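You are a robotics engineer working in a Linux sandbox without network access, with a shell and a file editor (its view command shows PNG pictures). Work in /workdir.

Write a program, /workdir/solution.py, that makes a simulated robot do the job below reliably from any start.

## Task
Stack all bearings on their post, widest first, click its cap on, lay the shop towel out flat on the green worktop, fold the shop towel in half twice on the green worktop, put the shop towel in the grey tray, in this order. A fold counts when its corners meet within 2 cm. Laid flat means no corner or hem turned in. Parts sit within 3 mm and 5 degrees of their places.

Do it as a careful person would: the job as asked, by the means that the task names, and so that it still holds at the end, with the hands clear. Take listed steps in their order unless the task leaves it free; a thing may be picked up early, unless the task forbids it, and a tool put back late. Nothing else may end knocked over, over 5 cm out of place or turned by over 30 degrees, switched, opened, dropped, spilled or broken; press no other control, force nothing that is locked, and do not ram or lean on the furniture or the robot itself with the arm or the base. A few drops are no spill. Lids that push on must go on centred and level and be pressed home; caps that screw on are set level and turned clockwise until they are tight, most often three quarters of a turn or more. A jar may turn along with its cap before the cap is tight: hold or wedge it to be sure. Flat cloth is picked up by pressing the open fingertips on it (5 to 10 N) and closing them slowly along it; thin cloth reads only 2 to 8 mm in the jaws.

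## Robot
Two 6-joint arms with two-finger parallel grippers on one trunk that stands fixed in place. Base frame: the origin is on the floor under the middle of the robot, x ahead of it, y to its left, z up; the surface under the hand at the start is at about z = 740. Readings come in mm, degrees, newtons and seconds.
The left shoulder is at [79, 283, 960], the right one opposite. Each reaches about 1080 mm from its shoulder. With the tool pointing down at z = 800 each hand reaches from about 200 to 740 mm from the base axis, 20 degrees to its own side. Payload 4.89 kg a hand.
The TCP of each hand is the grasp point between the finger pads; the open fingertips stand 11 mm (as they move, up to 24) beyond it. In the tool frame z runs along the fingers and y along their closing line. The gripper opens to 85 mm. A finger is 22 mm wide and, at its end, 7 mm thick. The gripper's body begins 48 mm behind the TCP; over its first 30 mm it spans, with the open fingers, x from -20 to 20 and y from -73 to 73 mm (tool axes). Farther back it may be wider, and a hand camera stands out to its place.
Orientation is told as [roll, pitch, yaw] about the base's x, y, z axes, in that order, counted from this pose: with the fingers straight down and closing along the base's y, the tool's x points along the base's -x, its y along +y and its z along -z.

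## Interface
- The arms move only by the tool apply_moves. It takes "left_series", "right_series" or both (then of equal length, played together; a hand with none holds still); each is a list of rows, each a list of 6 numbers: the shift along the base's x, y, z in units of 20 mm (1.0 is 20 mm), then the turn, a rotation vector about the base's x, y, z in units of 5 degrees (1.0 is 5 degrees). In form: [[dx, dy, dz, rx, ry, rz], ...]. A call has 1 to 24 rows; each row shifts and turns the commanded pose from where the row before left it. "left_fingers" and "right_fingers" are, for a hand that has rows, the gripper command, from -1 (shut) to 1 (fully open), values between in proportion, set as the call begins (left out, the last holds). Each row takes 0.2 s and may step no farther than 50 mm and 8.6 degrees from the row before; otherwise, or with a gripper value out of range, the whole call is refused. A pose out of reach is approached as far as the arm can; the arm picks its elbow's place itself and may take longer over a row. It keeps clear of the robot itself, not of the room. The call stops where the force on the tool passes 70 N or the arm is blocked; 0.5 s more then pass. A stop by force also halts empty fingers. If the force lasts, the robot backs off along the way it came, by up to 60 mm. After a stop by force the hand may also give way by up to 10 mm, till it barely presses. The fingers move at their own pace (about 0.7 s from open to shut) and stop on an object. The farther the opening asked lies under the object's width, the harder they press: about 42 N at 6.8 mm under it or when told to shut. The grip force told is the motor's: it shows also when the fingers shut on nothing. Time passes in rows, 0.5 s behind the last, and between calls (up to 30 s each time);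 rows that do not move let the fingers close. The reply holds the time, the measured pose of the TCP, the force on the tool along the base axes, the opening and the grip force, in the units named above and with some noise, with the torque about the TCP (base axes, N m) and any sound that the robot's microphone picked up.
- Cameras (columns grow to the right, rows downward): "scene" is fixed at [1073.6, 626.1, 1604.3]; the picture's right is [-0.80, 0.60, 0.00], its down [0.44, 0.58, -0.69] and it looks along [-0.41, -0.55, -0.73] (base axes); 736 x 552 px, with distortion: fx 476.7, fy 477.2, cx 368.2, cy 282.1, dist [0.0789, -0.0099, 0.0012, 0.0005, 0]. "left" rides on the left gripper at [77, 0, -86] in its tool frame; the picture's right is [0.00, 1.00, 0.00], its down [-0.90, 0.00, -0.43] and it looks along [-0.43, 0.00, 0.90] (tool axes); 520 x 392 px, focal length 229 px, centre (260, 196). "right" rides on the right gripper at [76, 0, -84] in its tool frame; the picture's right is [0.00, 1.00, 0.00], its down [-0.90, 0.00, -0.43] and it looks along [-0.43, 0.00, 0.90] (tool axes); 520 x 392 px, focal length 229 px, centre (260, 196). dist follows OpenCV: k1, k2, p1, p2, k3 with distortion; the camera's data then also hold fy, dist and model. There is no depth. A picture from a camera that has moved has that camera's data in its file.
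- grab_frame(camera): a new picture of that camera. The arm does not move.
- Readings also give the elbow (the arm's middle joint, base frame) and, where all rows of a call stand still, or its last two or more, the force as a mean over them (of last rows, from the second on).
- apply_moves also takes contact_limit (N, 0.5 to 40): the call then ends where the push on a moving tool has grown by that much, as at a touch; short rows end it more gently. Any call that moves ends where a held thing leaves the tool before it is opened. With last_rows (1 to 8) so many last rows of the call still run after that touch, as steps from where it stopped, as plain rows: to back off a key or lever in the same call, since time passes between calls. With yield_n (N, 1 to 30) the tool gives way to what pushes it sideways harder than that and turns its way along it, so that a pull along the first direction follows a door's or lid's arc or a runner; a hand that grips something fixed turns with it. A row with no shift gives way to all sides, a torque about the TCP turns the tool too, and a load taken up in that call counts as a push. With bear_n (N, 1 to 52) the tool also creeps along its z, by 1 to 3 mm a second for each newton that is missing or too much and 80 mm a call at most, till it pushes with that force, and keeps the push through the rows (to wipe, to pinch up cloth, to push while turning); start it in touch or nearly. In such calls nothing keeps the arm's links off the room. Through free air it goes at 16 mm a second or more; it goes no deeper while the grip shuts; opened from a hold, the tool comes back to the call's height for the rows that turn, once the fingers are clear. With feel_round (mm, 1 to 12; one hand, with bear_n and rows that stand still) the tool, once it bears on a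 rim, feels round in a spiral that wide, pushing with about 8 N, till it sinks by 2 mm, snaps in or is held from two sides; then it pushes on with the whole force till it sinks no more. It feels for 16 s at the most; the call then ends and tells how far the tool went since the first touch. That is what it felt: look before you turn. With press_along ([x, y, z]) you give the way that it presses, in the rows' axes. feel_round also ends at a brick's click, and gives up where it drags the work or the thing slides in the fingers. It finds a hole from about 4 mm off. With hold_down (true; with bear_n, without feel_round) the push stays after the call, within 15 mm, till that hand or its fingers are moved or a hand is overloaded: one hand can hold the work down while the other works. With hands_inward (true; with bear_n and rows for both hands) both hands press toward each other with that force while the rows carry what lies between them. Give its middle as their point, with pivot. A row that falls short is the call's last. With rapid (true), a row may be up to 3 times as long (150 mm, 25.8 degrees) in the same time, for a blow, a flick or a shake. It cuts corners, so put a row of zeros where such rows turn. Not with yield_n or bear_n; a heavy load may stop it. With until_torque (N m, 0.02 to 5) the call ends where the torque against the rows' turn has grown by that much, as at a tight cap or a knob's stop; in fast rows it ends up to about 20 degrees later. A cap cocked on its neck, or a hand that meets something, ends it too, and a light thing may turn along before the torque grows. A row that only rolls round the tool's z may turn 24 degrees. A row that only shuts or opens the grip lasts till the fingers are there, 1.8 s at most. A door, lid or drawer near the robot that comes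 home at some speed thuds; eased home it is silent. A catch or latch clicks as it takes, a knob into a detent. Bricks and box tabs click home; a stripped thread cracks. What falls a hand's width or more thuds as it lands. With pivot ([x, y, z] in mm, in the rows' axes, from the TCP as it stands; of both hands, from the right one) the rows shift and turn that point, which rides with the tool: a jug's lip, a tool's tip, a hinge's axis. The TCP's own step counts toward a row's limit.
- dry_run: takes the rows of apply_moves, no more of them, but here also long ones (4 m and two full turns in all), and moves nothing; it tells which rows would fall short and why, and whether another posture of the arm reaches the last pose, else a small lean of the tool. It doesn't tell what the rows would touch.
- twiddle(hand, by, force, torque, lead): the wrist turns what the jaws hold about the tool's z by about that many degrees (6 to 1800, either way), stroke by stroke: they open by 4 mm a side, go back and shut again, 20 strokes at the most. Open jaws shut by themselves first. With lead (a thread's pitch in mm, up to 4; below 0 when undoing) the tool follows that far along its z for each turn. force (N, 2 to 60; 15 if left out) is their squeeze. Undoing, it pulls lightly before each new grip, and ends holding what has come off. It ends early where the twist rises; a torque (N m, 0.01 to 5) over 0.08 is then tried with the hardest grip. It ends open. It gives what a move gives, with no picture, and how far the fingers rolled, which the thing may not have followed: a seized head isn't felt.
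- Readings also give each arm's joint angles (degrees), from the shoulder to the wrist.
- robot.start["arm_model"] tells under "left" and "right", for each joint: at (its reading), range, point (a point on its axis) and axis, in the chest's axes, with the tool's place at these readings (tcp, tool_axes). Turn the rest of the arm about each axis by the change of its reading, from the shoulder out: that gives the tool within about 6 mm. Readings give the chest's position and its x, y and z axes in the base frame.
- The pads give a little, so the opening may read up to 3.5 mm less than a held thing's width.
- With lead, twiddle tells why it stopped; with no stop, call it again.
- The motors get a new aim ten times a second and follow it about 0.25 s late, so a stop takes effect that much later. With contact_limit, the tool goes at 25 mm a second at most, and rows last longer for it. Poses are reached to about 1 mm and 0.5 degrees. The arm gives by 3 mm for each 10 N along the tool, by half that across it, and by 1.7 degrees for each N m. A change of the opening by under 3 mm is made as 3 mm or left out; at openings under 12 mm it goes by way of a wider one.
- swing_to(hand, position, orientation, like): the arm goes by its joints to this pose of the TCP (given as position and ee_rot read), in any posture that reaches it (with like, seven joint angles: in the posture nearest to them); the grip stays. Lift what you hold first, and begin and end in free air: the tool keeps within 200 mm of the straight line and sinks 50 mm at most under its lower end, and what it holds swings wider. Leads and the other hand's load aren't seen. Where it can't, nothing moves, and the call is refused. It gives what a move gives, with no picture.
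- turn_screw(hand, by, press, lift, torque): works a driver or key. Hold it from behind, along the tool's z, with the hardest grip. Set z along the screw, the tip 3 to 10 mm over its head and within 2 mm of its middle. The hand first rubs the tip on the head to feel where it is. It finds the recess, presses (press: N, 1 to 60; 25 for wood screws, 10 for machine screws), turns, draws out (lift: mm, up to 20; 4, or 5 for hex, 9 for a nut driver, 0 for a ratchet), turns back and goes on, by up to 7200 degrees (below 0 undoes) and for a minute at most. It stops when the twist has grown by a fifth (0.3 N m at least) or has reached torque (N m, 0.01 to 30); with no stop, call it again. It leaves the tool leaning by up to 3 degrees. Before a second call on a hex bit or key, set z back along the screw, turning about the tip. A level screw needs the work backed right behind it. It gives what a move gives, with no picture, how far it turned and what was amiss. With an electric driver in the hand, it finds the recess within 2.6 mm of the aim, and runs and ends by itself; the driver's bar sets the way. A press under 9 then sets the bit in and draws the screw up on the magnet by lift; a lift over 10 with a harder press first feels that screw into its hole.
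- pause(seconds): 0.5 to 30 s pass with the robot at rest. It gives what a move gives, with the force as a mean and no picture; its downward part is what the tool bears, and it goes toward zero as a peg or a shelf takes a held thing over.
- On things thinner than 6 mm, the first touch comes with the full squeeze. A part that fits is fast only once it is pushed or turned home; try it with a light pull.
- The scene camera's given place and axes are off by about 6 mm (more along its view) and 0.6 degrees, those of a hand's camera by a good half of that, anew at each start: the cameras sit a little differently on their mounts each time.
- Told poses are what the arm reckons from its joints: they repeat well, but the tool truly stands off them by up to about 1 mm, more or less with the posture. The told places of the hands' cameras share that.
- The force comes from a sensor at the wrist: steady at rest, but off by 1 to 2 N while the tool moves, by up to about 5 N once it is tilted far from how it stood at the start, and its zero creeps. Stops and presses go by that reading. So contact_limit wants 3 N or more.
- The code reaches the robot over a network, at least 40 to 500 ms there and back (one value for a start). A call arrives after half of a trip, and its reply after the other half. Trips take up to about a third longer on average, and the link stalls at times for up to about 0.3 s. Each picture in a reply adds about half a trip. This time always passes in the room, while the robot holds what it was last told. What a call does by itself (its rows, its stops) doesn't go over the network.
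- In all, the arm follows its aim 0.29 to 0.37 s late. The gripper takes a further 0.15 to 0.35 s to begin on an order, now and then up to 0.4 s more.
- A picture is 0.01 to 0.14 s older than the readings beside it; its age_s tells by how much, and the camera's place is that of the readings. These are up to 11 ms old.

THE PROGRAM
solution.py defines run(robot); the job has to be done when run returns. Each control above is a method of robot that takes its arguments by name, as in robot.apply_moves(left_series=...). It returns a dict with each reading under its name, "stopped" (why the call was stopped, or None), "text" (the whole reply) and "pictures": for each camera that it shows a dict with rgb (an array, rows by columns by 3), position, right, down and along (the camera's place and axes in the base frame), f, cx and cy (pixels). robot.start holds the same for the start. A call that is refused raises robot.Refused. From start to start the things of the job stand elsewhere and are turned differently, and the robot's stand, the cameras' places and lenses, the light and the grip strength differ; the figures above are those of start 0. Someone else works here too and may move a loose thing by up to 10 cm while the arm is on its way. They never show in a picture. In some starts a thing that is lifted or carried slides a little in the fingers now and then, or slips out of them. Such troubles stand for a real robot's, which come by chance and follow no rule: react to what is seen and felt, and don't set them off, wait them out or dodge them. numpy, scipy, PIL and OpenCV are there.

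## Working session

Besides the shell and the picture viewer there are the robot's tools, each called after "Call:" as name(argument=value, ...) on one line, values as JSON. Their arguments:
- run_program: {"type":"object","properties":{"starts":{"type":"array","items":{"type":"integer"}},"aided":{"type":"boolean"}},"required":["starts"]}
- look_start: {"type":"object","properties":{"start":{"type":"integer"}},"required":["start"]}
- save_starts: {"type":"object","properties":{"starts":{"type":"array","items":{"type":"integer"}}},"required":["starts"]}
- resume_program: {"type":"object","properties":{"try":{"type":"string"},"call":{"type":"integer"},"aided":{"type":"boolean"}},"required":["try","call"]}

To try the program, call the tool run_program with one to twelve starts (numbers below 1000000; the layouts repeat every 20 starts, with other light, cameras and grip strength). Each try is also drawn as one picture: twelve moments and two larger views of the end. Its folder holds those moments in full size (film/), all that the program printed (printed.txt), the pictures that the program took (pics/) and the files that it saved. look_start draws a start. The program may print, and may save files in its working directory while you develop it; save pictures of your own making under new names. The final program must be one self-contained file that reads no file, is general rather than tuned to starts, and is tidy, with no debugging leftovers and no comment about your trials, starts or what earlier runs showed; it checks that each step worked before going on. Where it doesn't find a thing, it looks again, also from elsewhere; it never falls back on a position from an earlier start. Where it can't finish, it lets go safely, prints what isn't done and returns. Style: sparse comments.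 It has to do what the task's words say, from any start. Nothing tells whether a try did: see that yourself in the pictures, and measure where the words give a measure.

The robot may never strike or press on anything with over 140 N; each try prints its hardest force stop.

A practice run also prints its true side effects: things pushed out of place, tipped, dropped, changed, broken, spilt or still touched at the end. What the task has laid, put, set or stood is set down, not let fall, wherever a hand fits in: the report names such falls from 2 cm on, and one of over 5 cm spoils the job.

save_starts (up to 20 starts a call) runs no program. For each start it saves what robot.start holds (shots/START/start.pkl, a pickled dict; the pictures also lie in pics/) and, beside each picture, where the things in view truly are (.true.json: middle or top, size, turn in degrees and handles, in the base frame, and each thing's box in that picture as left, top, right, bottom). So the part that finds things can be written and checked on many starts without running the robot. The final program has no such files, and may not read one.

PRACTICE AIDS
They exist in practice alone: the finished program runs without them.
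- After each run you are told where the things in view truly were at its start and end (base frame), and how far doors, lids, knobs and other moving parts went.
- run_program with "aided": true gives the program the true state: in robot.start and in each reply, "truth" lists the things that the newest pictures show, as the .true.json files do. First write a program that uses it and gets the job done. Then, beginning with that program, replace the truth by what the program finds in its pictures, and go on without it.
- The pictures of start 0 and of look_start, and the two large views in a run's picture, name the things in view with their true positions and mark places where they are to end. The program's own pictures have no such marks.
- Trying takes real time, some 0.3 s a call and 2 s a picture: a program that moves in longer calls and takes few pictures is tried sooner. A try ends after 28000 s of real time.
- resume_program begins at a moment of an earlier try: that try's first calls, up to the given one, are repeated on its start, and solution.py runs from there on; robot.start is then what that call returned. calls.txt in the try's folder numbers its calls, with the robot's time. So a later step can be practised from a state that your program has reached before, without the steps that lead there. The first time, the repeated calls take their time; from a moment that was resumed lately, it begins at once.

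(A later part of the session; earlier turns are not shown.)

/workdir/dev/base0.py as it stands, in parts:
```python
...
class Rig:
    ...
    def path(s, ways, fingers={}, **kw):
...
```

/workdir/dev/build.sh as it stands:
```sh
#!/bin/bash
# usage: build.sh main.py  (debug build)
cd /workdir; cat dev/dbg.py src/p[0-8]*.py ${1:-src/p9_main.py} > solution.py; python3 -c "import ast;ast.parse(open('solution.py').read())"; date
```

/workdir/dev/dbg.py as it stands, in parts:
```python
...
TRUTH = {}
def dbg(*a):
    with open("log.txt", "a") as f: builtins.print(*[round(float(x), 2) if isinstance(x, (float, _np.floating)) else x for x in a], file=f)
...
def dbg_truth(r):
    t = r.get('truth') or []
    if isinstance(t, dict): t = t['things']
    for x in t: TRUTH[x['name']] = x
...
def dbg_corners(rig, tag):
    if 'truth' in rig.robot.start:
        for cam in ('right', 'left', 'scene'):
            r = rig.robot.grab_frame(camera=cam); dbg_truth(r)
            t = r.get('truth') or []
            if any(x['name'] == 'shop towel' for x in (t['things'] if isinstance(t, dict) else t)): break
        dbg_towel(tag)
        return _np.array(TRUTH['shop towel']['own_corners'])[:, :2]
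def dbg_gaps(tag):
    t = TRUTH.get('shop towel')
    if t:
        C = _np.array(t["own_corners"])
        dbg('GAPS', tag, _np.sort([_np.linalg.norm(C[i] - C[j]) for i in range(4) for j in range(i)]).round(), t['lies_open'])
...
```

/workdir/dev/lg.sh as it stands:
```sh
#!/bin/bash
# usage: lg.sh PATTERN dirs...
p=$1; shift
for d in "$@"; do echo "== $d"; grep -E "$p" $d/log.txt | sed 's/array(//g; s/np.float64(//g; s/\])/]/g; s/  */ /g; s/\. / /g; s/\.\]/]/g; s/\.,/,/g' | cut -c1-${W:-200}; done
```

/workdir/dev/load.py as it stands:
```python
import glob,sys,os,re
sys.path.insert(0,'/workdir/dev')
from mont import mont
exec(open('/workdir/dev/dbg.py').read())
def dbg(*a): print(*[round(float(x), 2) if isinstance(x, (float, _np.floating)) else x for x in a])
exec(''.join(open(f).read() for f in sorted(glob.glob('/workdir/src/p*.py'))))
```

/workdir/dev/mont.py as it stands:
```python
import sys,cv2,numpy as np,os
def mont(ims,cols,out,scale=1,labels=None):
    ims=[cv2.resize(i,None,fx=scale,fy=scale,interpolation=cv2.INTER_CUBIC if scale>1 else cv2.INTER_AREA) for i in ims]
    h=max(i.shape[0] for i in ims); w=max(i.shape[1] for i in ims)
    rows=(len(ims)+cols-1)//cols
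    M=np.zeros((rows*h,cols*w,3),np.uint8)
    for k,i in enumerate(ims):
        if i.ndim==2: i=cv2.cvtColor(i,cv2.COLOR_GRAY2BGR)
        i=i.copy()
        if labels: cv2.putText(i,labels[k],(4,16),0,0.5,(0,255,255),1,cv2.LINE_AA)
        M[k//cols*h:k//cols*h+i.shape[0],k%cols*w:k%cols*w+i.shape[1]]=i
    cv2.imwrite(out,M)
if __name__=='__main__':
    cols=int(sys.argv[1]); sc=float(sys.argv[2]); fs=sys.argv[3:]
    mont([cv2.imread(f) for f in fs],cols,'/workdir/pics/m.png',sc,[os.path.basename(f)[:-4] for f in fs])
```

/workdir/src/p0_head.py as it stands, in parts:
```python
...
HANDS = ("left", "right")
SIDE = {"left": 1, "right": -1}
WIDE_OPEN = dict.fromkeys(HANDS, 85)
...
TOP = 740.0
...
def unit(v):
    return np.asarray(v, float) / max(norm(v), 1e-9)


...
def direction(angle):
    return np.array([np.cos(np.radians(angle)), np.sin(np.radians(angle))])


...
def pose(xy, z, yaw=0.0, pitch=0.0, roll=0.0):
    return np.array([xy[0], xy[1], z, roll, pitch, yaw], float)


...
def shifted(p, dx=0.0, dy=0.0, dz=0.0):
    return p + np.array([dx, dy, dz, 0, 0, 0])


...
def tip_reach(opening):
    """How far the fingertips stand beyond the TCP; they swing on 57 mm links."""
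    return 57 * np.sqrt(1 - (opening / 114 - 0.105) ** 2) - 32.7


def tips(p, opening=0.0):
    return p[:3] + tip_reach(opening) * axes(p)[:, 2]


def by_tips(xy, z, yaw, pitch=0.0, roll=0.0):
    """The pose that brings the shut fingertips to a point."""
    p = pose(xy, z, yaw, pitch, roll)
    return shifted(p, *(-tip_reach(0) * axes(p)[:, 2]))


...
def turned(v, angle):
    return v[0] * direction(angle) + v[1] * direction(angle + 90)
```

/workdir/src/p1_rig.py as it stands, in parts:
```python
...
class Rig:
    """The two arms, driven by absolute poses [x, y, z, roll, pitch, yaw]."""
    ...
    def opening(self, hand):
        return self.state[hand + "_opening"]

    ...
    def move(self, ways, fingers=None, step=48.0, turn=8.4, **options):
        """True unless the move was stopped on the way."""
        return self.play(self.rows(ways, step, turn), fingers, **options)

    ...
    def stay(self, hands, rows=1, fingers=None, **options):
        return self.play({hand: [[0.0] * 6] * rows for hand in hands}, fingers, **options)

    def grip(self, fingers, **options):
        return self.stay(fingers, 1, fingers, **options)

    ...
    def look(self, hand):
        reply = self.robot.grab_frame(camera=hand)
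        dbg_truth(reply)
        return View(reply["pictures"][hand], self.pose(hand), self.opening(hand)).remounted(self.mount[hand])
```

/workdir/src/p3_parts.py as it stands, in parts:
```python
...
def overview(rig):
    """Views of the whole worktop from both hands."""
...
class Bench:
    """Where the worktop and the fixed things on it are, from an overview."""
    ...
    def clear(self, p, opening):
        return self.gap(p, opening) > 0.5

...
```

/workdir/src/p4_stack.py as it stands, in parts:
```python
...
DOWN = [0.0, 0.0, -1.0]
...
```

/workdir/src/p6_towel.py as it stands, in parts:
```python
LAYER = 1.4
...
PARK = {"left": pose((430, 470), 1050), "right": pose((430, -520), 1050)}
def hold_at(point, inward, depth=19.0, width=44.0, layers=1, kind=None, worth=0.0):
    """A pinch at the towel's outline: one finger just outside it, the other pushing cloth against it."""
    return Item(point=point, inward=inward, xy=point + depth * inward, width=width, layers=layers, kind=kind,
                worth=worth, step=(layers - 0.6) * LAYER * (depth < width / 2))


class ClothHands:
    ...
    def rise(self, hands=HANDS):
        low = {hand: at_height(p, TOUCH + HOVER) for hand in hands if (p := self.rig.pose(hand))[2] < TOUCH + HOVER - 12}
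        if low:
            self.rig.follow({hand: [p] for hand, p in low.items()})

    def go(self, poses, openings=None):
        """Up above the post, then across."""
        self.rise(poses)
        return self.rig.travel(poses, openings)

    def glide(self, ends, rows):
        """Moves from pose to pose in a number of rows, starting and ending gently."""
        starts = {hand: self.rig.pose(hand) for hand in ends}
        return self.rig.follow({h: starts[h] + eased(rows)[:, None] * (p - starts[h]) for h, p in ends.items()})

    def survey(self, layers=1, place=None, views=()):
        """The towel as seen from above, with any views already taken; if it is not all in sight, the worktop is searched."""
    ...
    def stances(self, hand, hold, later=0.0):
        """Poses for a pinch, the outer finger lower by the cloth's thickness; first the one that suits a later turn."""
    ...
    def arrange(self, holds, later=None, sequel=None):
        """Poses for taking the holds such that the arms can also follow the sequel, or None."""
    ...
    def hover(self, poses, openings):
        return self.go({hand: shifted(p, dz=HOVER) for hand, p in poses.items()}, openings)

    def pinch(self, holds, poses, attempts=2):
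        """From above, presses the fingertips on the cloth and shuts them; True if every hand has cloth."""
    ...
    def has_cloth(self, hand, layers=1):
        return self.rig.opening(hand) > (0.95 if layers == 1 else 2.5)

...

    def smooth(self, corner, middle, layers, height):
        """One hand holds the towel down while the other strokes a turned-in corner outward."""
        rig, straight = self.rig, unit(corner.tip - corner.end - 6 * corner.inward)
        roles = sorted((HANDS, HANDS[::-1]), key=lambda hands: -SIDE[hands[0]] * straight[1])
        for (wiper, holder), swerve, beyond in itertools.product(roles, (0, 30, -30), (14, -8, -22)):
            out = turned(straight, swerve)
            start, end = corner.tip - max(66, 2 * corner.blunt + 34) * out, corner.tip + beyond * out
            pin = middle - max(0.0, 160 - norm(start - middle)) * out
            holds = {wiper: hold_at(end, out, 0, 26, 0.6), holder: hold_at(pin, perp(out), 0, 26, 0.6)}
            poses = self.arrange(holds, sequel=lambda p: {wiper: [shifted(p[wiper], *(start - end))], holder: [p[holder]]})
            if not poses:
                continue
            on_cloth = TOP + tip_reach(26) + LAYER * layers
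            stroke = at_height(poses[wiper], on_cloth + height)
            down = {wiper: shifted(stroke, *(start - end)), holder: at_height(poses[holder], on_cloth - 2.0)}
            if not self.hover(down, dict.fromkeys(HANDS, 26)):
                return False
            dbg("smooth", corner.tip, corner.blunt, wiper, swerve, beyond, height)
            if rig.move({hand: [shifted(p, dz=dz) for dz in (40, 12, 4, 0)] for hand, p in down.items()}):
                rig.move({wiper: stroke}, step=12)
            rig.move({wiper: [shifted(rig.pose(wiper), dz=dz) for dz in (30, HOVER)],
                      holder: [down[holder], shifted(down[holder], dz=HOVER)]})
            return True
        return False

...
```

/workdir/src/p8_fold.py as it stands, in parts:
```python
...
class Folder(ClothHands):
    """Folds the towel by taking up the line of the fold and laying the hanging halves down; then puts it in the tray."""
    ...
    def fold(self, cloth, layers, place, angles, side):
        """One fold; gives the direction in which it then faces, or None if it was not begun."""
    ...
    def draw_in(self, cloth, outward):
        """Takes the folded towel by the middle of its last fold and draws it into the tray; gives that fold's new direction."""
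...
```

Call:
resume_program(try="007_start9", call=46, aided=true)

```text
start 9: the program crashed; ended at 167 s after 65 calls; force stops 1, the hardest at 73 N; side effects: none; picture: runs/025_start9/film.png
truly, at the start (base frame, mm): white-sealed bearing middle [576.0, 240.0, 755.0], turned -90.0 degrees; black-sealed bearing middle [462.0, 104.0, 756.0], turned 154.0 degrees; blue-sealed bearing middle [495.0, 292.0, 754.0], turned -112.0 degrees; red-sealed bearing middle [563.0, 77.0, 755.0], turned 36.0 degrees; green-sealed bearing middle [291.0, 186.0, 752.0], turned -65.0 degrees; orange-sealed bearing middle [586.0, 170.0, 754.0], turned -90.0 degrees; brown-sealed bearing middle [487.0, 189.0, 753.0], turned 47.0 degrees; keeper cap middle [622.0, 295.0, 753.0], turned 85.0 degrees; shop towel middle [564.0, -126.0, 759.0], its own corners [[536.0, -137.0, 741.0], [503.0, -233.0, 741.0], [659.0, -168.0, 757.0], [611.0, 42.0, 741.0]], 29% lying open; green worktop top [647.0, -210.0, 740.0], turned -90.0 degrees; grey tray top [474.0, -513.0, 744.0], turned -90.0 degrees; bearing board middle [458.0, 180.0, 744.0], turned -90.0 degrees; bearing post middle [373.0, 140.0, 804.0], turned -90.0 degrees; new copper coil middle [608.0, 660.0, 759.0], turned -90.0 degrees
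truly, at the end (base frame, mm): white-sealed bearing middle [576.0, 240.0, 755.0], turned -90.0 degrees; blue-sealed bearing middle [495.0, 292.0, 754.0], turned -112.0 degrees; green-sealed bearing middle [291.0, 186.0, 752.0], turned -65.0 degrees; orange-sealed bearing middle [586.0, 170.0, 754.0], turned -90.0 degrees; keeper cap middle [622.0, 295.0, 753.0], turned 85.0 degrees; shop towel middle [499.0, 111.0, 765.0], its own corners [[589.0, 112.0, 774.0], [477.0, 36.0, 741.0], [632.0, 16.0, 741.0], [547.0, 181.0, 752.0]], 22% lying open; green worktop top [647.0, -210.0, 740.0], turned -90.0 degrees; grey tray top [474.0, -513.0, 744.0], turned -90.0 degrees; grey tray middle [474.0, -513.0, 757.0], turned -90.0 degrees; bearing post middle [373.0, 140.0, 804.0], turned -90.0 degrees; bearing board middle [458.0, 180.0, 744.0], turned -90.0 degrees; blue t-shirt middle [745.0, -572.0, 784.0], its own corners (two of the hem, then the upper outer ends) [[651.0, -580.0, 743.0], [755.0, -554.0, 742.0], [664.0, -698.0, 752.0], [676.0, -513.0, 741.0]], the middle of its top edge [854.0, -604.0, 744.0], 12% lying open
Traceback (most recent call last):
  File "solution.py", line 1813, in run
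    job.draw_in(cloth, out)
    ~~~~~~~~~~~^^^^^^^^^^^^
  File "solution.py", line 1752, in draw_in
    outward = max((*cloth.box.axes, *-cloth.box.axes), key=lambda way: way @ outward)
  File "solution.py", line 1752, in <lambda>
    outward = max((*cloth.box.axes, *-cloth.box.axes), key=lambda way: way @ outward)
                                                                       ~~~~^~~~~~~~~
ValueError: matmul: Input operand 1 does not have enough dimensions (has 0, gufunc core with signature (n?,k),(k,m?)->(n?,m?) requires 1)
```

```bash
cd /workdir; d=$(ls -d runs/*/ | tail -1); echo $d; dev/lg.sh "^[^ ]|^   [^ ]" $d | grep -v "^ tray"
```

```text
runs/025_start9/
== runs/025_start9/
1798205618.93
 post [373.1 139.6 763 ] 0.25
 TRUE survey [[766, 28, 747], [380, 18, 741], [389, -375, 741], [746, -327, 741]] 0.98 752.0
survey 0 106.2 0.97 0.96 [393 394 385 393] [ 4.6 2.6 5.5 20.9] [ 577.5 -175 ] 1.57 -0.33
smooth [ 776.4 -353.7] 20.9 right 0 14 2.8
 TRUE survey [[589, 112, 774], [477, 36, 741], [632, 16, 741], [547, 181, 752]] 0.22 814.0
survey 1 131.0 0.22 0.69 [185 224 260 169] [ 0 37.5 29.6 18.4] [497.7 93.1] 18.82 -104.98
 dry: left hand would fall short: row 12, 13 (row 12: the arm would meet the other arm; short by 56.0 mm and 6.0 degrees; another posture of the arm reaches the last pose)
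righ
fold 1 150 [459.7 183.8] [546.3 14.1]
 TRUE survey [[589, 112, 774], [477, 36, 741], [632, 16, 741], [547, 181, 752]] 0.22 814.0
survey 2 150.4 0.22 0.69 [193 227 265 167] [ 2.9 40.6 30.9 22.8] [498 92] 18.63 -105.0
GAPS fold1 [ 84 110 139 156 161 186] 0.22
 hands meet 3 0.25
 hands meet 3 0.25
 hands meet 3 0.25
 TRUE survey [[589, 112, 774], [477, 36, 741], [632, 16, 741], [547, 181, 752]] 0.22 814.0
survey 3 166.3 0.22 0.69 [191 227 265 167] [ 3.2 38.6 31.2 22.1] [499.1 91.7] 18.43 -104.85
GAPS fold2 [ 84 110 139 156 161 186] 0.22
```

```bash
cd /workdir && grep -A12 "^smooth" runs/025_start9/log.txt | cut -c1-260
```

```text
smooth [ 776.4 -353.7] 20.9 right 0 14 2.8
      mv 113.2 6   |r [ 730.3 -294.9  768.3    0.    -0.2   37.4] F[-0.1  0.1  0.5] o26.4/0 |l [ 576.8 -173.8  764.6    0.    -0.1  -52.9] F[ 0.6 -0.5  4. ] o26.4/0 
      mv 116.4 8   |r [ 783.3 -364.   767.3    0.5    0.3   37.3] F[-5.6  5.4  0.2] o27.9/2 
      mv 118.1 5   |r [ 783.2 -363.4  917.3    0.4    0.2   37.3] F[-5.8  6.2 -0.4] o27.9/2 |l [ 576.3 -173.6  912.1   -0.1    0.1  -52.8] F[ 6.4 -6.4 -0.2] o26.4/0 
      mv 119.7 10 {'l': 85, 'r': 85}  |l [536.8  23.4 957.   -0.8  -1.1 -37.6] F[ 1.3 -1.7 -1.1] o85.2/0 |r [ 703.2 -277.9  965.4    2.2    3.1   26.9] F[ 2.7 -2.5 -2.9] o85.2/0 stopped in row 5 (right hand): the force on the tool passed its limit at 73 N (the
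      mv 122.2 7 {'l': 85, 'r': 85}  |l [ 427.8  469.8 1054.9   -0.3   -1.2   -0.2] F[ 1.2 -0.2  0.1] o85.2/0 |r [ 757.  -149.2 1076.3   -0.6    4.7   -0.2] F[0.4 0.5 0.1] o85.2/0 
   tray [ 474.1 -515.5    0.2] [ 473.7 -515.2] 17.05 [ 473.7 -515.2] 17.05 False
      mv 125.1 4 {'l': 85, 'r': 85}  |l [ 499.1  330.6 1100.6    0.    18.3    0.3] F[ 0.2  0.  -0.8] o85.2/0 |r [ 500.2 -131.4 1100.3    0.    17.9   -0.1] F[ 0.5  0.3 -0.2] o85.2/0 
      mv 128.0 5 {'l': 85, 'r': 85}  |l [ 719.9  169.8 1100.8    0.1    8.1   -0.2] F[ 0.6  0.  -0.3] o85.2/0 |r [ 719.4 -327.5 1100.6    0.     8.    -0.2] F[0.1 0.2 0. ] o85.2/0 
      mv 131.0 5 {'l': 85, 'r': 85}  |l [ 480.9   59.7 1099.2    0.    18.1   -0.2] F[0.5 0.5 0.1] o85.2/0 |r [ 501.4 -560.9 1098.8    0.1   17.9    0.1] F[0.  0.6 0. ] o85.2/0 
   TRUE survey [[589, 112, 774], [477, 36, 741], [632, 16, 741], [547, 181, 752]] 0.22 814.0
survey 1 131.0 0.22 0.69 [185. 224. 260. 169.] [ 0.  37.5 29.6 18.4] [497.7  93.1] 18.82 -104.98
   dry: left hand would fall short: row 12, 13 (row 12: the arm would meet the other arm; short by 56.0 mm and 6.0 degrees; another posture of the arm reaches the last pose)
```

View /workdir/runs/025_start9/film.png

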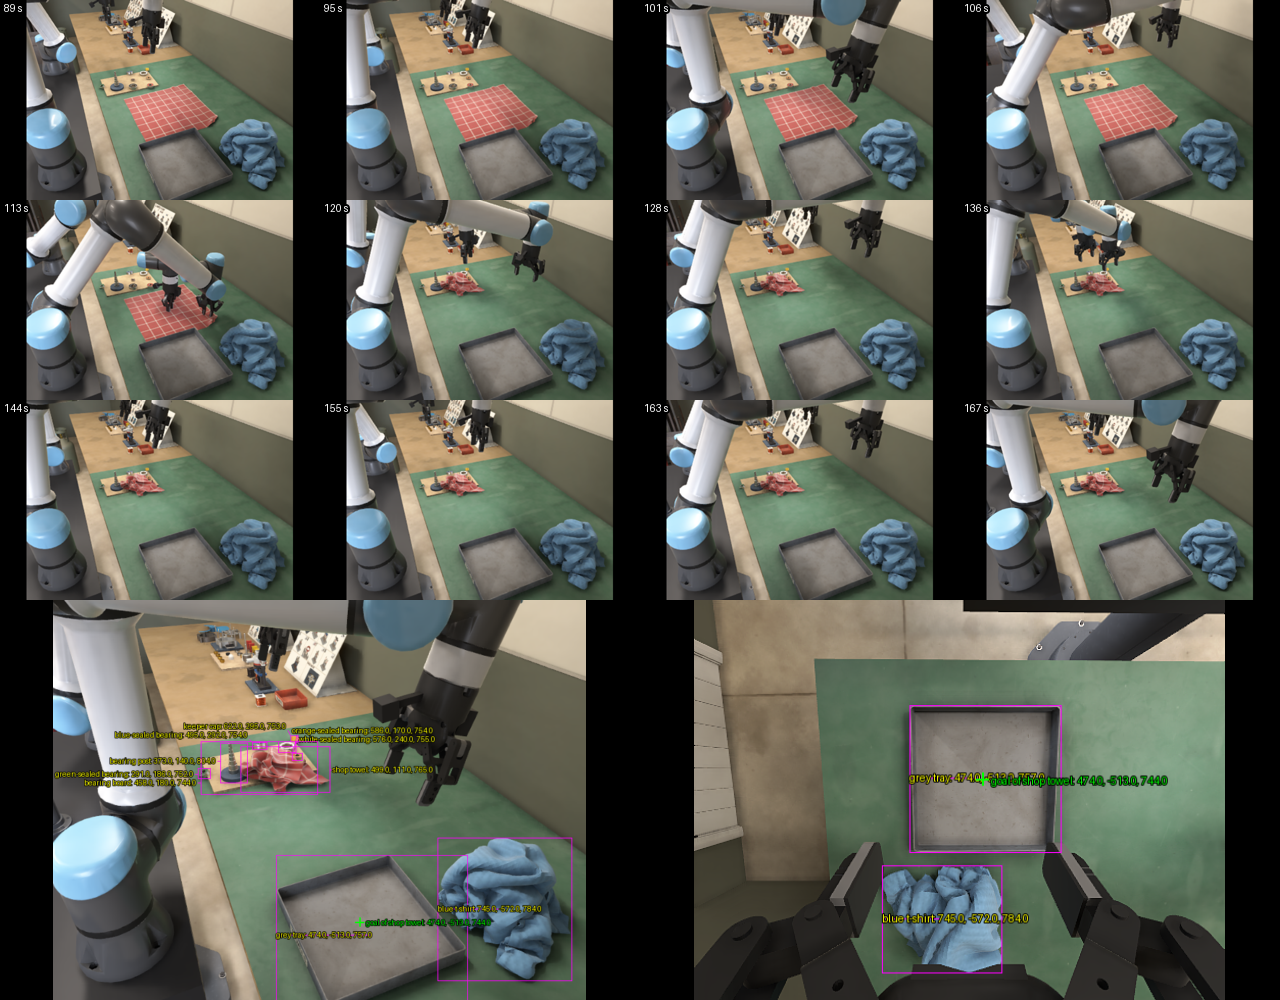

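```bash
cd /workdir
cat > dev/m44.py <<'E'
def tru(rig, tag):
    dbg_corners(rig, tag)
    return np.array(TRUTH['shop towel']['own_corners'], float)

def pat(job, hand, k, seconds):
    rig = job.rig
    C = tru(rig, 'before pat'); inward = unit(C.mean(0)[:2] - C[k, :2])
    p = job.stances(hand, hold_at(C[k, :2], inward, 38, 60, 0.6))[0]
    job.hover({hand: p}, {hand: 60})
    rig.move({hand: shifted(p, dz=25)}); rig.move({hand: shifted(p, dz=0)}, step=8)
    rig.stay([hand], 4, bear_n=5)
    tru(rig, 'pressed')
    rig.robot.pause(seconds=seconds)
    rig.move({hand: shifted(p, dz=40)}, step=12)
    tru(rig, f'after pat {seconds}')

def repair(job, hand, k, tilt, release, contact=False):
    rig = job.rig
    C = tru(rig, 'before repair'); inward = unit(C.mean(0)[:2] - C[k, :2])
    hold = hold_at(C[k, :2], inward, 19, 44) if contact else hold_at(C[k, :2], inward, 18, 60, 0.6)
    p = job.stances(hand, hold)[0]
    job.hover({hand: p}, {hand: hold.width})
    if contact:
        job.pinch({hand: hold}, {hand: p}, 1)
    else:
        rig.move({hand: shifted(p, dz=30)}); rig.move({hand: shifted(p, dz=4)}, step=8)
        rig.grip({hand: 0})
    tru(rig, f'gripped {rig.opening(hand)} tips {tips(rig.pose(hand))}')
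    if job.has_cloth(hand):
        roll = tilt * (direction(p[5] + 90) @ inward)
        at = lambda d, z, r: by_tips(p[:2] + d * inward, TOP + z, p[5], roll=r)
        job.glide({hand: at(50, 100, roll)}, 8)
        if tilt < 20: job.glide({hand: at(110, 90, roll)}, 5); job.glide({hand: at(50, 100, roll)}, 5)
        tru(rig, 'up'); rig.look(hand)
        job.glide({hand: at(12 + 0.25 * release, release, roll)}, 8)
        tru(rig, f'down tips {tips(rig.pose(hand))}'); rig.look(hand)
    rig.grip({hand: 60})
    job.rise([hand])
    tru(rig, f'after repair {tilt} {release} {contact}')

def run(robot):
    dbg(time.time()); dbg_truth(robot.start)
    rig = Rig(robot)
    rig.grip(WIDE_OPEN)
    bench = Bench(overview(rig))
    job = Folder(rig, bench)
    job.go(PARK)
    pat(job, 'right', 0, 1); pat(job, 'right', 0, 20)
    repair(job, 'right', 0, 35, 25)
    job.go(PARK)
    repair(job, 'left', 3, 0, 45)
    repair(job, 'left', 2, 15, 40, True)
    job.go(PARK)
    repair(job, 'right', 1, 0, 14, True)
    cloth = job.survey()
    dbg(time.time())
E
dev/build.sh dev/m44.py
```

```text
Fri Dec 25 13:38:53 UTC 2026
```

Call:
resume_program(try="021_start16", call=61, aided=true)

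```text
start 16: the program ran to its end; ended at 281 s after 109 calls; force stops 0; side effects: none; picture: runs/026_start16/film.png
truly, at the start (base frame, mm): white-sealed bearing middle [622.0, 348.0, 755.0], turned -20.0 degrees; black-sealed bearing middle [574.0, 215.0, 756.0], turned -18.0 degrees; blue-sealed bearing middle [527.0, 352.0, 756.0], turned -138.0 degrees; red-sealed bearing middle [684.0, 196.0, 755.0], turned 12.0 degrees; green-sealed bearing middle [392.0, 306.0, 752.0], turned -8.0 degrees; orange-sealed bearing middle [686.0, 270.0, 754.0], turned -90.0 degrees; brown-sealed bearing middle [626.0, 280.0, 753.0], turned -90.0 degrees; keeper cap middle [416.0, 356.0, 758.0], turned 14.0 degrees; shop towel middle [653.0, -65.0, 761.0], its own corners [[623.0, -74.0, 741.0], [595.0, -176.0, 745.0], [728.0, -124.0, 741.0], [730.0, 77.0, 741.0]], 24% lying open; green worktop top [747.0, -110.0, 740.0], turned -90.0 degrees; grey tray top [588.0, -474.0, 744.0], turned -89.0 degrees; bearing post middle [473.0, 240.0, 804.0], turned -90.0 degrees; bearing board middle [558.0, 280.0, 744.0], turned -90.0 degrees
truly, at the end (base frame, mm): white-sealed bearing middle [622.0, 348.0, 755.0], turned -20.0 degrees; black-sealed bearing middle [574.0, 215.0, 756.0], turned -18.0 degrees; blue-sealed bearing middle [527.0, 352.0, 756.0], turned -138.0 degrees; red-sealed bearing middle [684.0, 196.0, 755.0], turned 12.0 degrees; green-sealed bearing middle [392.0, 306.0, 752.0], turned -8.0 degrees; orange-sealed bearing middle [686.0, 270.0, 754.0], turned -90.0 degrees; brown-sealed bearing middle [626.0, 280.0, 753.0], turned -90.0 degrees; keeper cap middle [416.0, 356.0, 758.0], turned 14.0 degrees; shop towel middle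 [612.0, -64.0, 741.0], its own corners [[809.0, -257.0, 741.0], [429.0, -258.0, 741.0], [417.0, 128.0, 741.0], [804.0, 130.0, 753.0]], 99% lying open; green worktop top [747.0, -110.0, 740.0], turned -90.0 degrees; grey tray top [588.0, -474.0, 744.0], turned -89.0 degrees; bearing post middle [473.0, 240.0, 804.0], turned -90.0 degrees; bearing board middle [558.0, 280.0, 744.0], turned -90.0 degrees
```

```bash
cd /workdir; d=$(ls -d runs/*/ | tail -1); echo $d; dev/lg.sh "^[^ ]|^   [^ ]" $d | grep -v "^ tray"
```

```text
runs/026_start16/
== runs/026_start16/
1798206348.7
 post [472.4 241.5 763 ] 0.21
 TRUE before pat [[822, -246, 758], [436, -265, 741], [431, 131, 741], [821, 124, 754]] 0.99 758.0
 TRUE pressed [[825, -257, 741], [436, -265, 741], [431, 132, 741], [821, 124, 754]] 0.99 754.0
 TRUE after pat 1 [[825, -255, 749], [436, -265, 741], [431, 132, 741], [821, 124, 754]] 0.99 754.0
 TRUE before pat [[825, -255, 749], [436, -265, 741], [431, 132, 741], [821, 124, 754]] 0.99 754.0
 TRUE pressed [[826, -257, 740], [436, -265, 741], [431, 132, 741], [821, 124, 754]] 0.99 754.0
 TRUE after pat 20 [[824, -254, 751], [436, -265, 741], [431, 132, 741], [821, 124, 754]] 0.99 754.0
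 TRUE before repair [[824, -254, 751], [436, -265, 741], [431, 132, 741], [821, 124, 754]] 0.99 754.0
 TRUE gripped 1.5 tips [ 811.7 -241.4 743.4] [[811, -241, 749], [436, -265, 741], [431, 132, 741], [821, 124, 754]] 0.99 754.0
 TRUE up [[777, -210, 844], [436, -265, 741], [431, 132, 741], [821, 124, 754]] 0.95 844.0
 TRUE down tips [ 797.1 -228.7 765.4] [[799, -231, 770], [436, -265, 741], [431, 132, 741], [821, 124, 754]] 0.98 770.0
 TRUE after repair 35 25 False [[822, -255, 753], [436, -265, 741], [431, 132, 741], [821, 124, 754]] 0.99 754.0
 TRUE before repair [[822, -255, 753], [436, -265, 741], [431, 132, 741], [821, 124, 754]] 0.99 754.0
 TRUE gripped 1.5 tips [808 110.9 744.1] [[822, -255, 753], [436, -265, 741], [431, 132, 741], [807, 111, 751]] 0.98 757.0
 TRUE up [[822, -255, 753], [436, -265, 741], [431, 131, 741], [771, 77, 846]] 0.95 846.0
 TRUE down tips [791.6 94.5 785.2] [[822, -255, 753], [436, -265, 741], [431, 131, 741], [790, 95, 792]] 0.98 792.0
 TRUE after repair 0 45 False [[822, -255, 753], [436, -265, 741], [431, 131, 741], [824, 127, 752]] 0.99 753.0
 TRUE before repair [[822, -255, 753], [436, -265, 741], [431, 131, 741], [824, 127, 752]] 0.99 753.0
 TRUE gripped 2.1 tips [442.6 117.7 750.3] [[818, -249, 741], [428, -253, 741], [444, 119, 756], [809, 137, 753]] 0.97 756.0
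 TRUE up [[818, -249, 741], [428, -253, 741], [481, 84, 846], [809, 137, 753]] 0.93 846.0
 TRUE down tips [459.9 101.9 779.9] [[818, -249, 741], [428, -253, 741], [460, 104, 786], [809, 137, 753]] 0.96 786.0
 TRUE after repair 15 40 True [[818, -249, 741], [428, -253, 741], [424, 136, 741], [809, 137, 753]] 0.98 753.0
 TRUE before repair [[818, -249, 741], [428, -253, 741], [424, 136, 741], [809, 137, 753]] 0.98 753.0
 TRUE gripped 2.9 tips [ 442 -238.8 751.4] [[809, -257, 741], [442, -240, 751], [417, 128, 741], [804, 130, 753]] 0.99 763.0
 TRUE up [[809, -257, 741], [476, -205, 839], [417, 128, 741], [804, 130, 753]] 0.94 851.0
 TRUE down tips [ 452.6 -227.6 753.9] [[809, -257, 741], [453, -229, 753], [417, 128, 741], [804, 130, 753]] 0.98 765.0
 TRUE after repair 0 14 True [[809, -257, 741], [429, -258, 741], [417, 128, 741], [804, 130, 753]] 0.99 753.0
 TRUE survey [[809, -257, 741], [429, -258, 741], [417, 128, 741], [804, 130, 753]] 0.99 753.0
survey 0 281.0 0.99 0.98 [402 400 400 403] [16.8 9.5 4.3 7.5] [611.1 -64.6] 0.36 37.3
1798206805.71
```

```bash
cd /workdir/runs/026_start16 && ls pics/*.png | tr '\n' ' ' | sed 's/pics\///g'; cat ../../dev/t_close.py
```

```text
078_right.png 082_left.png 083_left.png 084_right.png 085_right.png 087_left.png 088_right.png 091_left.png 092_right.png 094_right.png 100_right.png 104_right.png 105_right.png 112_right.png 116_right.png 117_right.png 124_right.png 126_right.png 127_right.png 129_right.png 130_right.png 134_right.png 136_right.png 142_right.png 146_right.png 147_left.png 150_right.png 151_left.png 154_right.png 155_right.png 163_right.png 167_right.png 168_left.png 171_right.png 172_left.png 175_right.png 177_right.png 185_right.png 190_right.png 191_right.png 193_right.png 194_right.png 197_right.png 199_right.png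 201_right.png exec(open('/workdir/dev/load.py').read())
ims=[];lab=[]
for f in sys.argv[1:]:
    d,T=pickle.load(open(f,'rb')); C=np.array(T['shop towel']['own_corners'])
    for k,(p,t,o) in enumerate(d['views'][:-2]):
        h=HANDS[k] if len(d['views'])==4 else 'right'
        v=View(p,t,o).remounted(d['mount'][h]); c=C[np.linalg.norm(C[:,:2]-t[:2],axis=1).argmin()]
        if norm(c[:2]-t[:2])>130 and h=='left': continue
        u=v.project(c).astype(int); im=cv2.resize(np.pad(v.rgb,((80,80),(80,80),(0,0)))[u[1]+30:u[1]+130,u[0]+30:u[0]+130],None,fx=3.4,fy=3.4,interpolation=cv2.INTER_CUBIC)
        for q in C: w=((v.project(q)-u+50.5)*3.4).astype(int); cv2.circle(im,tuple(map(int,w)),3,(0,255,255),1); cv2.putText(im,str(int(q[2]-740)),tuple(map(int,w+(5,0))),0,.4,(0,255,255))
        ims.append(im[...,::-1]); lab.append(f[9:-4]+h[0])
mont(ims,5,'pics/m.png',1,lab)
```

```bash
cd /workdir/runs/026_start16 && cat > ../../dev/crop.py <<'E'
import sys,cv2,numpy as np
sys.path.insert(0,'/workdir/dev')
from mont import mont
x0,y0,x1,y1=map(int,sys.argv[1].split(',')); s=float(sys.argv[2]); cols=int(sys.argv[3])
ims=[cv2.resize(cv2.imread(f)[y0:y1,x0:x1],None,fx=s,fy=s,interpolation=cv2.INTER_CUBIC) for f in sys.argv[4:]]
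mont(ims,cols,'/workdir/pics/m.png',1,[f.split('/')[-1] for f in sys.argv[4:]])
E
python3 ../../dev/crop.py 130,110,390,330 1.6 4 pics/{094_right,104_right,116_right,124_right,127_right,130_right,134_right,147_left,168_left,172_left,191_right,194_right}.png
```

```text
(no output)
```

View /workdir/pics/m.png

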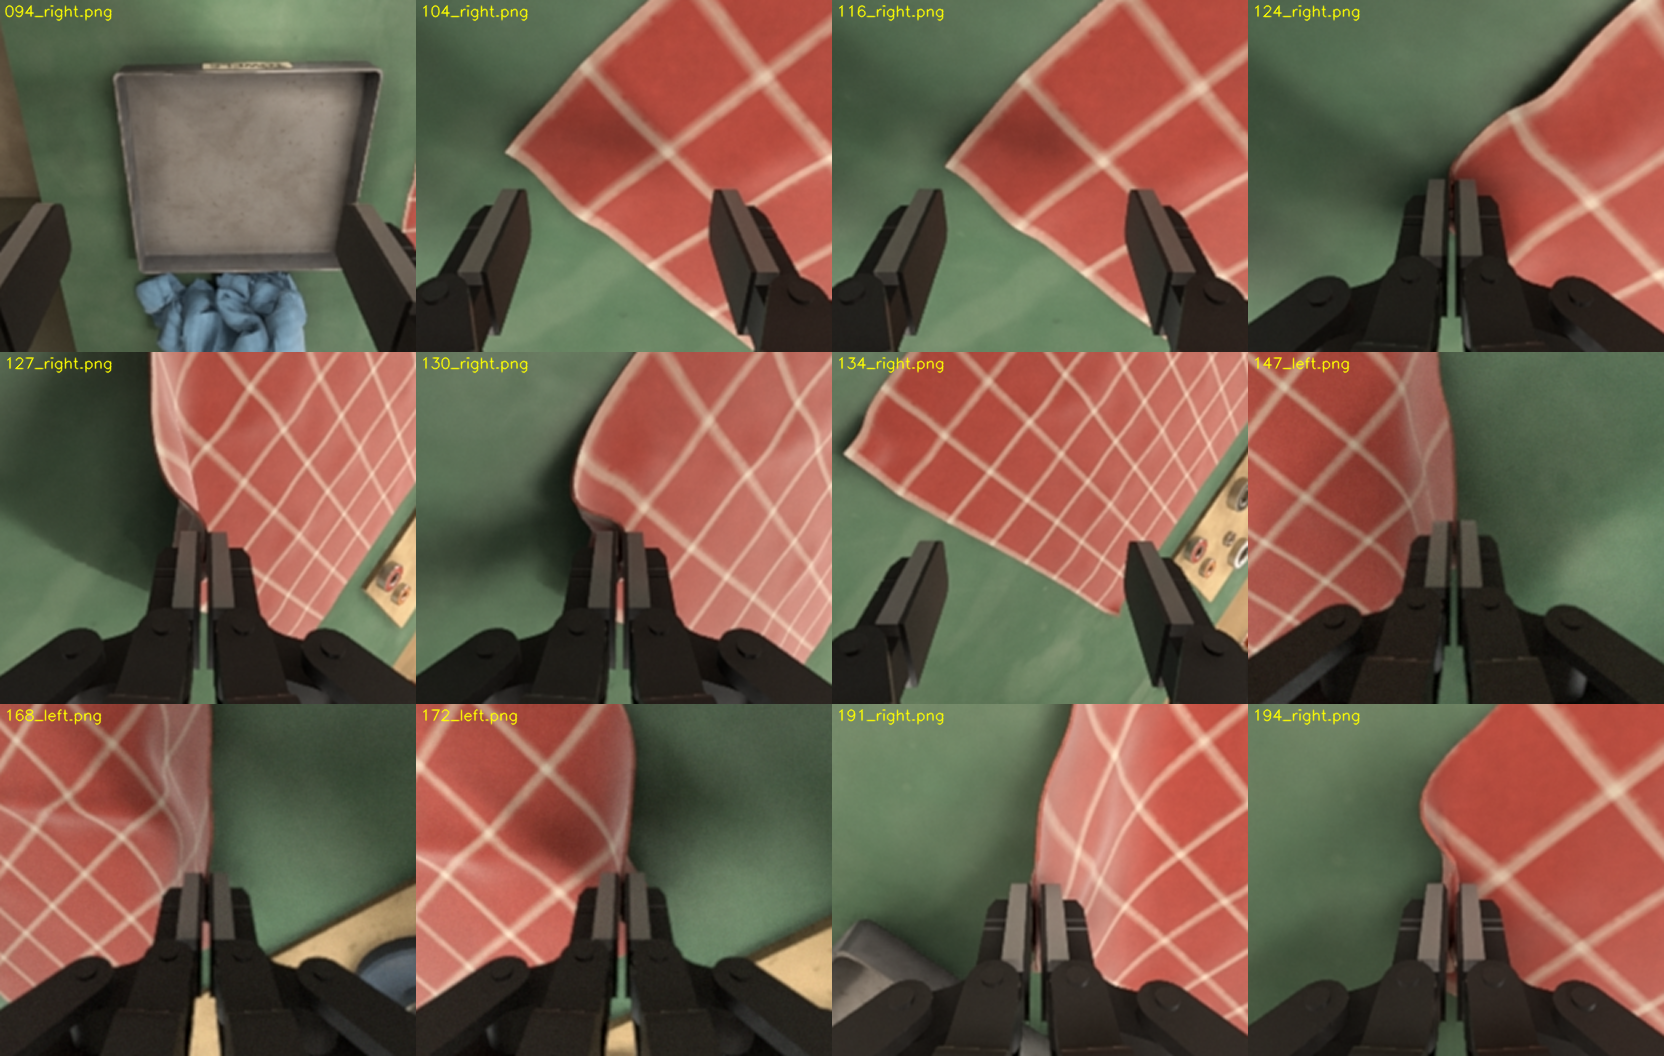

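View /workdir/runs/026_start16/cloth_00.jpg

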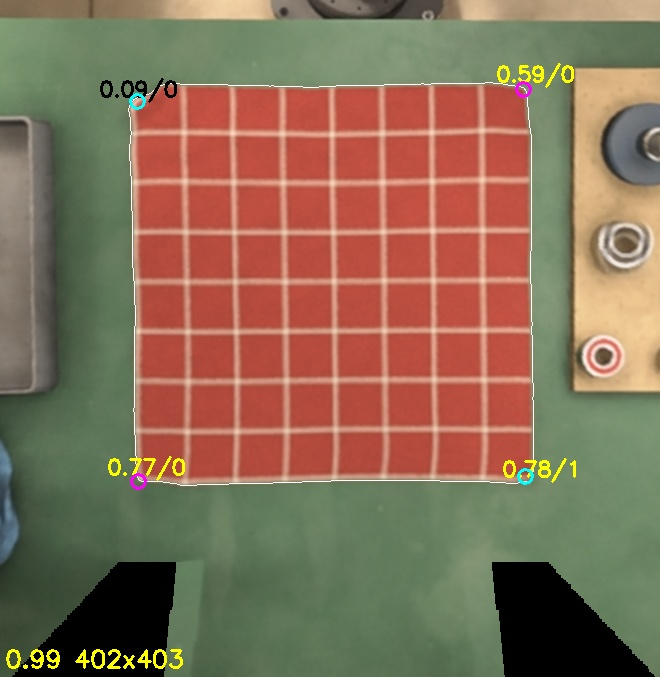

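```bash
cd /workdir
python3 - <<'E'
s=open('/workdir/src/p6_towel.py').read()
a=s.index('    def smooth(self'); 
s=s[:a]+'''    def smooth(self, corner, layers=1):
        """With one fingertip, strokes a corner outward just above the cloth and pats it down."""
        rig, straight = self.rig, unit(corner.tip - corner.end - 8 * corner.inward)
        hands = sorted(HANDS, key=lambda hand: -SIDE[hand] * straight[1])
        for hand, swerve, width in itertools.product(hands, (0, 25, -25), (60, -60)):
            out = turned(straight, swerve)
            end = corner.tip - 13 * straight
            back = -max(42, 2 * corner.blunt + 14) * out
            hold = hold_at(end, -np.sign(width) * out, abs(width) / 2 + 3.5, abs(width))
            hold.step = 11.0
            poses = self.arrange({hand: hold}, sequel=lambda p: {hand: [shifted(p[hand], *back)]})
            if not poses:
                continue
            low = shifted(poses[hand], dz=hold.step / 2 + tip_reach(hold.width) - tip_reach(0) + 3.2 + layers * LAYER)
            dbg("smooth", corner.tip, corner.blunt, hand, swerve, width)
            if self.hover({hand: shifted(low, *back)}, {hand: hold.width}):
                if rig.move({hand: [shifted(low, *back, dz=dz) for dz in (40, 10, 0)]}) and rig.move({hand: low}, step=10):
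                    rig.stay([hand], 3, bear_n=3, press_along=DOWN)
                rig.move({hand: [shifted(low, dz=dz) for dz in (6, 30)]})
                self.go({hand: PARK[hand]})
            return True
        return False
'''
open('/workdir/src/p6_towel.py','w').write(s)
E
cat > dev/m43.py <<'E'
def run(robot):
    dbg(time.time()); dbg_truth(robot.start)
    rig = Rig(robot)
    rig.grip(WIDE_OPEN)
    bench = Bench(overview(rig))
    job = Folder(rig, bench)
    cloth = job.survey()
    job.go(PARK)
    for c in cloth.frame:
        if c.blunt > 5: job.smooth(c); dbg_corners(rig, 'smoothed')
    cloth = job.survey()
    place = np.array([600, -65.0])
    out = job.fold(cloth, 1, place, (165, 150, 135), -1)
    cloth = job.survey(2, place); dbg_gaps('fold1')
    out = job.fold(cloth, 2, place, (150, 135, 120), 1)
    cloth = job.survey(4, place); dbg_gaps('fold2')
    if out is not None: job.draw_in(cloth, out)
    cloth = job.survey(4, bench.tray.centre); dbg_gaps('tray')
    dbg(time.time())
E
dev/build.sh dev/m43.py
```

```text
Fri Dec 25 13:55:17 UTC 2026
```

Call:
resume_program(try="021_start16", call=61, aided=true)

```text
start 16: the program ran to its end; ended at 305 s after 122 calls; force stops 0; side effects: none; picture: runs/027_start16/film.png
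truly, at the start (base frame, mm): white-sealed bearing middle [622.0, 348.0, 755.0], turned -20.0 degrees; black-sealed bearing middle [574.0, 215.0, 756.0], turned -18.0 degrees; blue-sealed bearing middle [527.0, 352.0, 756.0], turned -138.0 degrees; red-sealed bearing middle [684.0, 196.0, 755.0], turned 12.0 degrees; green-sealed bearing middle [392.0, 306.0, 752.0], turned -8.0 degrees; orange-sealed bearing middle [686.0, 270.0, 754.0], turned -90.0 degrees; brown-sealed bearing middle [626.0, 280.0, 753.0], turned -90.0 degrees; keeper cap middle [416.0, 356.0, 758.0], turned 14.0 degrees; shop towel middle [653.0, -65.0, 761.0], its own corners [[623.0, -74.0, 741.0], [595.0, -176.0, 745.0], [728.0, -124.0, 741.0], [730.0, 77.0, 741.0]], 24% lying open; green worktop top [747.0, -110.0, 740.0], turned -90.0 degrees; grey tray top [588.0, -474.0, 744.0], turned -89.0 degrees; bearing post middle [473.0, 240.0, 804.0], turned -90.0 degrees; bearing board middle [558.0, 280.0, 744.0], turned -90.0 degrees
truly, at the end (base frame, mm): white-sealed bearing middle [622.0, 348.0, 755.0], turned -20.0 degrees; black-sealed bearing middle [574.0, 215.0, 756.0], turned -18.0 degrees; blue-sealed bearing middle [527.0, 352.0, 756.0], turned -138.0 degrees; red-sealed bearing middle [684.0, 196.0, 755.0], turned 12.0 degrees; green-sealed bearing middle [392.0, 306.0, 752.0], turned -8.0 degrees; orange-sealed bearing middle [686.0, 270.0, 754.0], turned -90.0 degrees; brown-sealed bearing middle [626.0, 280.0, 753.0], turned -90.0 degrees; keeper cap middle [416.0, 356.0, 758.0], turned 14.0 degrees; shop towel middle [582.0, -457.0, 753.0], its own corners [[607.0, -324.0, 776.0], [717.0, -413.0, 767.0], [714.0, -406.0, 745.0], [612.0, -361.0, 755.0]], 27% lying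 open; green worktop top [747.0, -110.0, 740.0], turned -90.0 degrees; grey tray top [588.0, -474.0, 744.0], turned -89.0 degrees; blue t-shirt middle [845.0, -472.0, 784.0], its own corners (two of the hem, then the upper outer ends) [[751.0, -480.0, 743.0], [855.0, -454.0, 742.0], [764.0, -598.0, 752.0], [776.0, -413.0, 741.0]], the middle of its top edge [954.0, -504.0, 744.0], 12% lying open; grey tray middle [588.0, -474.0, 757.0], turned -89.0 degrees; bearing post middle [473.0, 240.0, 804.0], turned -90.0 degrees; bearing board middle [558.0, 280.0, 744.0], turned -90.0 degrees
```

```bash
cd /workdir; d=$(ls -d runs/*/ | tail -1); echo $d; dev/lg.sh "^[^ ]|^   [^ ]" $d | grep -v "^ tray"
```

```text
runs/027_start16/
== runs/027_start16/
1798206946.28
 post [472.6 241.8 763 ] 0.21
 TRUE survey [[822, -246, 758], [436, -265, 741], [431, 131, 741], [821, 124, 754]] 0.99 758.0
survey 0 134.7 0.98 0.98 [399 402 395 396] [0 5.1 6.5 8.5] [629.9 -65 ] 0.34 41.33
smooth [428.2 134.6] 5.05 left 0 60
 TRUE smoothed [[822, -246, 758], [436, -265, 741], [431, 132, 741], [821, 124, 754]] 0.99 758.0
smooth [830.2 135.2] 6.49 left 0 60
 TRUE smoothed [[822, -246, 758], [436, -265, 741], [431, 132, 741], [822, 125, 754]] 0.99 758.0
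smooth [ 830.8 -259.5] 8.52 right 0 60
 TRUE smoothed [[826, -255, 749], [436, -265, 741], [431, 132, 741], [822, 125, 754]] 0.99 754.0
 TRUE survey [[826, -255, 749], [436, -265, 741], [431, 132, 741], [822, 125, 754]] 0.99 754.0
survey 1 183.3 0.98 0.98 [399 402 395 396] [0.8 4.7 5.7 2.3] [629.9 -64.9] 0.34 41.28
fold 1 165 [629.2 121.2] [ 632.6 -247.8]
 near [628.6 118.5] [ 639.8 -244.8] [390.20637836394184, 401.1694532943974, 392.9052942557073, 406.8453830034528]
 TRUE pinched [[799, -254, 749], [451, -254, 741], [464, 144, 741], [787, 131, 754]] 0.87 770.0
 held True 3.2 2.9
 TRUE stage [[665, -250, 800], [648, -244, 760], [618, 150, 795], [655, 123, 802]] 0.1 976.0
 TRUE stage [[744, -242, 797], [732, -267, 758], [351, -166, 795], [386, -142, 802]] 0.09 976.0
 TRUE stage [[766, -189, 741], [742, -234, 741], [368, -99, 741], [411, -74, 741]] 0.49 776.0
 TRUE survey [[766, -189, 741], [742, -234, 741], [368, -101, 741], [411, -74, 741]] 0.54 761.0
survey 2 222.4 0.53 0.96 [203 392 216 412] [ 4.5 11.2 0 12.6] [591.4 -70.5] -18.52 19.02
GAPS fold1 [ 51 51 368 373 397 408] 0.54
fold 2 150 [618 14.5] [ 562.7 -158.2]
 near [608.2 13.9] [ 565.5 -156.3] [198.89146984681466, 402.817988375621, 208.11737205274582, 410.4161733000869]
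 TRUE pinched [[753, -177, 741], [716, -223, 741], [394, -113, 741], [429, -78, 741]] 0.48 771.0
 held True 3.2 2.9
 TRUE stage [[610, -85, 741], [548, -173, 796], [551, -150, 780], [587, -77, 780]] 0.07 978.0
 TRUE stage [[665, 76, 741], [759, 6, 794], [748, 14, 780], [680, 77, 775]] 0.07 977.0
 TRUE stage [[646, 86, 741], [739, -36, 742], [720, -29, 741], [630, 29, 743]] 0.28 779.0
 TRUE survey [[646, 86, 741], [739, -36, 742], [720, -29, 741], [630, 30, 743]] 0.31 780.0
survey 3 264.2 0.3 0.79 [239 408 80 214] [10.7 26.6 79.6 0 ] [607.3 -37 ] -25.48 80.86
GAPS fold2 [ 20 58 108 127 137 153] 0.31
draw [ 553.3 -150.3] [-0.4 -0.9] [ 561.5 -133.2 764 5.3 0 -25.5] [ 589 -537.5 786 0 0 26.7]
 TRUE pinched [[646, 77, 741], [731, -50, 742], [716, -39, 741], [628, 22, 743]] 0.28 777.0
GAPS pinched [ 19 58 107 126 135 153] 0.28
 TRUE leg [[617, 48, 741], [731, -53, 742], [713, -46, 741], [613, -10, 743]] 0.28 792.0
GAPS leg [ 19 58 106 126 134 152] 0.28
 TRUE leg [[609, -57, 741], [721, -161, 742], [703, -153, 741], [604, -115, 743]] 0.26 822.0
GAPS leg [ 20 58 106 126 134 153] 0.26
 TRUE leg [[607, -234, 741], [727, -330, 775], [709, -323, 770], [607, -291, 746]] 0.25 827.0
GAPS leg [ 20 57 110 129 138 157] 0.25
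 TRUE leg [[607, -323, 776], [717, -413, 767], [714, -406, 745], [612, -361, 755]] 0.27 785.0
GAPS leg [ 23 44 112 118 139 142] 0.27
 TRUE survey [[607, -324, 776], [717, -413, 767], [714, -406, 745], [612, -361, 755]] 0.27 784.0
survey 4 304.3 0.3 0.73 [ 213 4478 4753 207] [ 0.8 0 4472.9 3.6] [ 600.4 -444.6] 0.56 -64.58
GAPS tray [ 23 43 112 118 138 142] 0.27
1798207581.62
```

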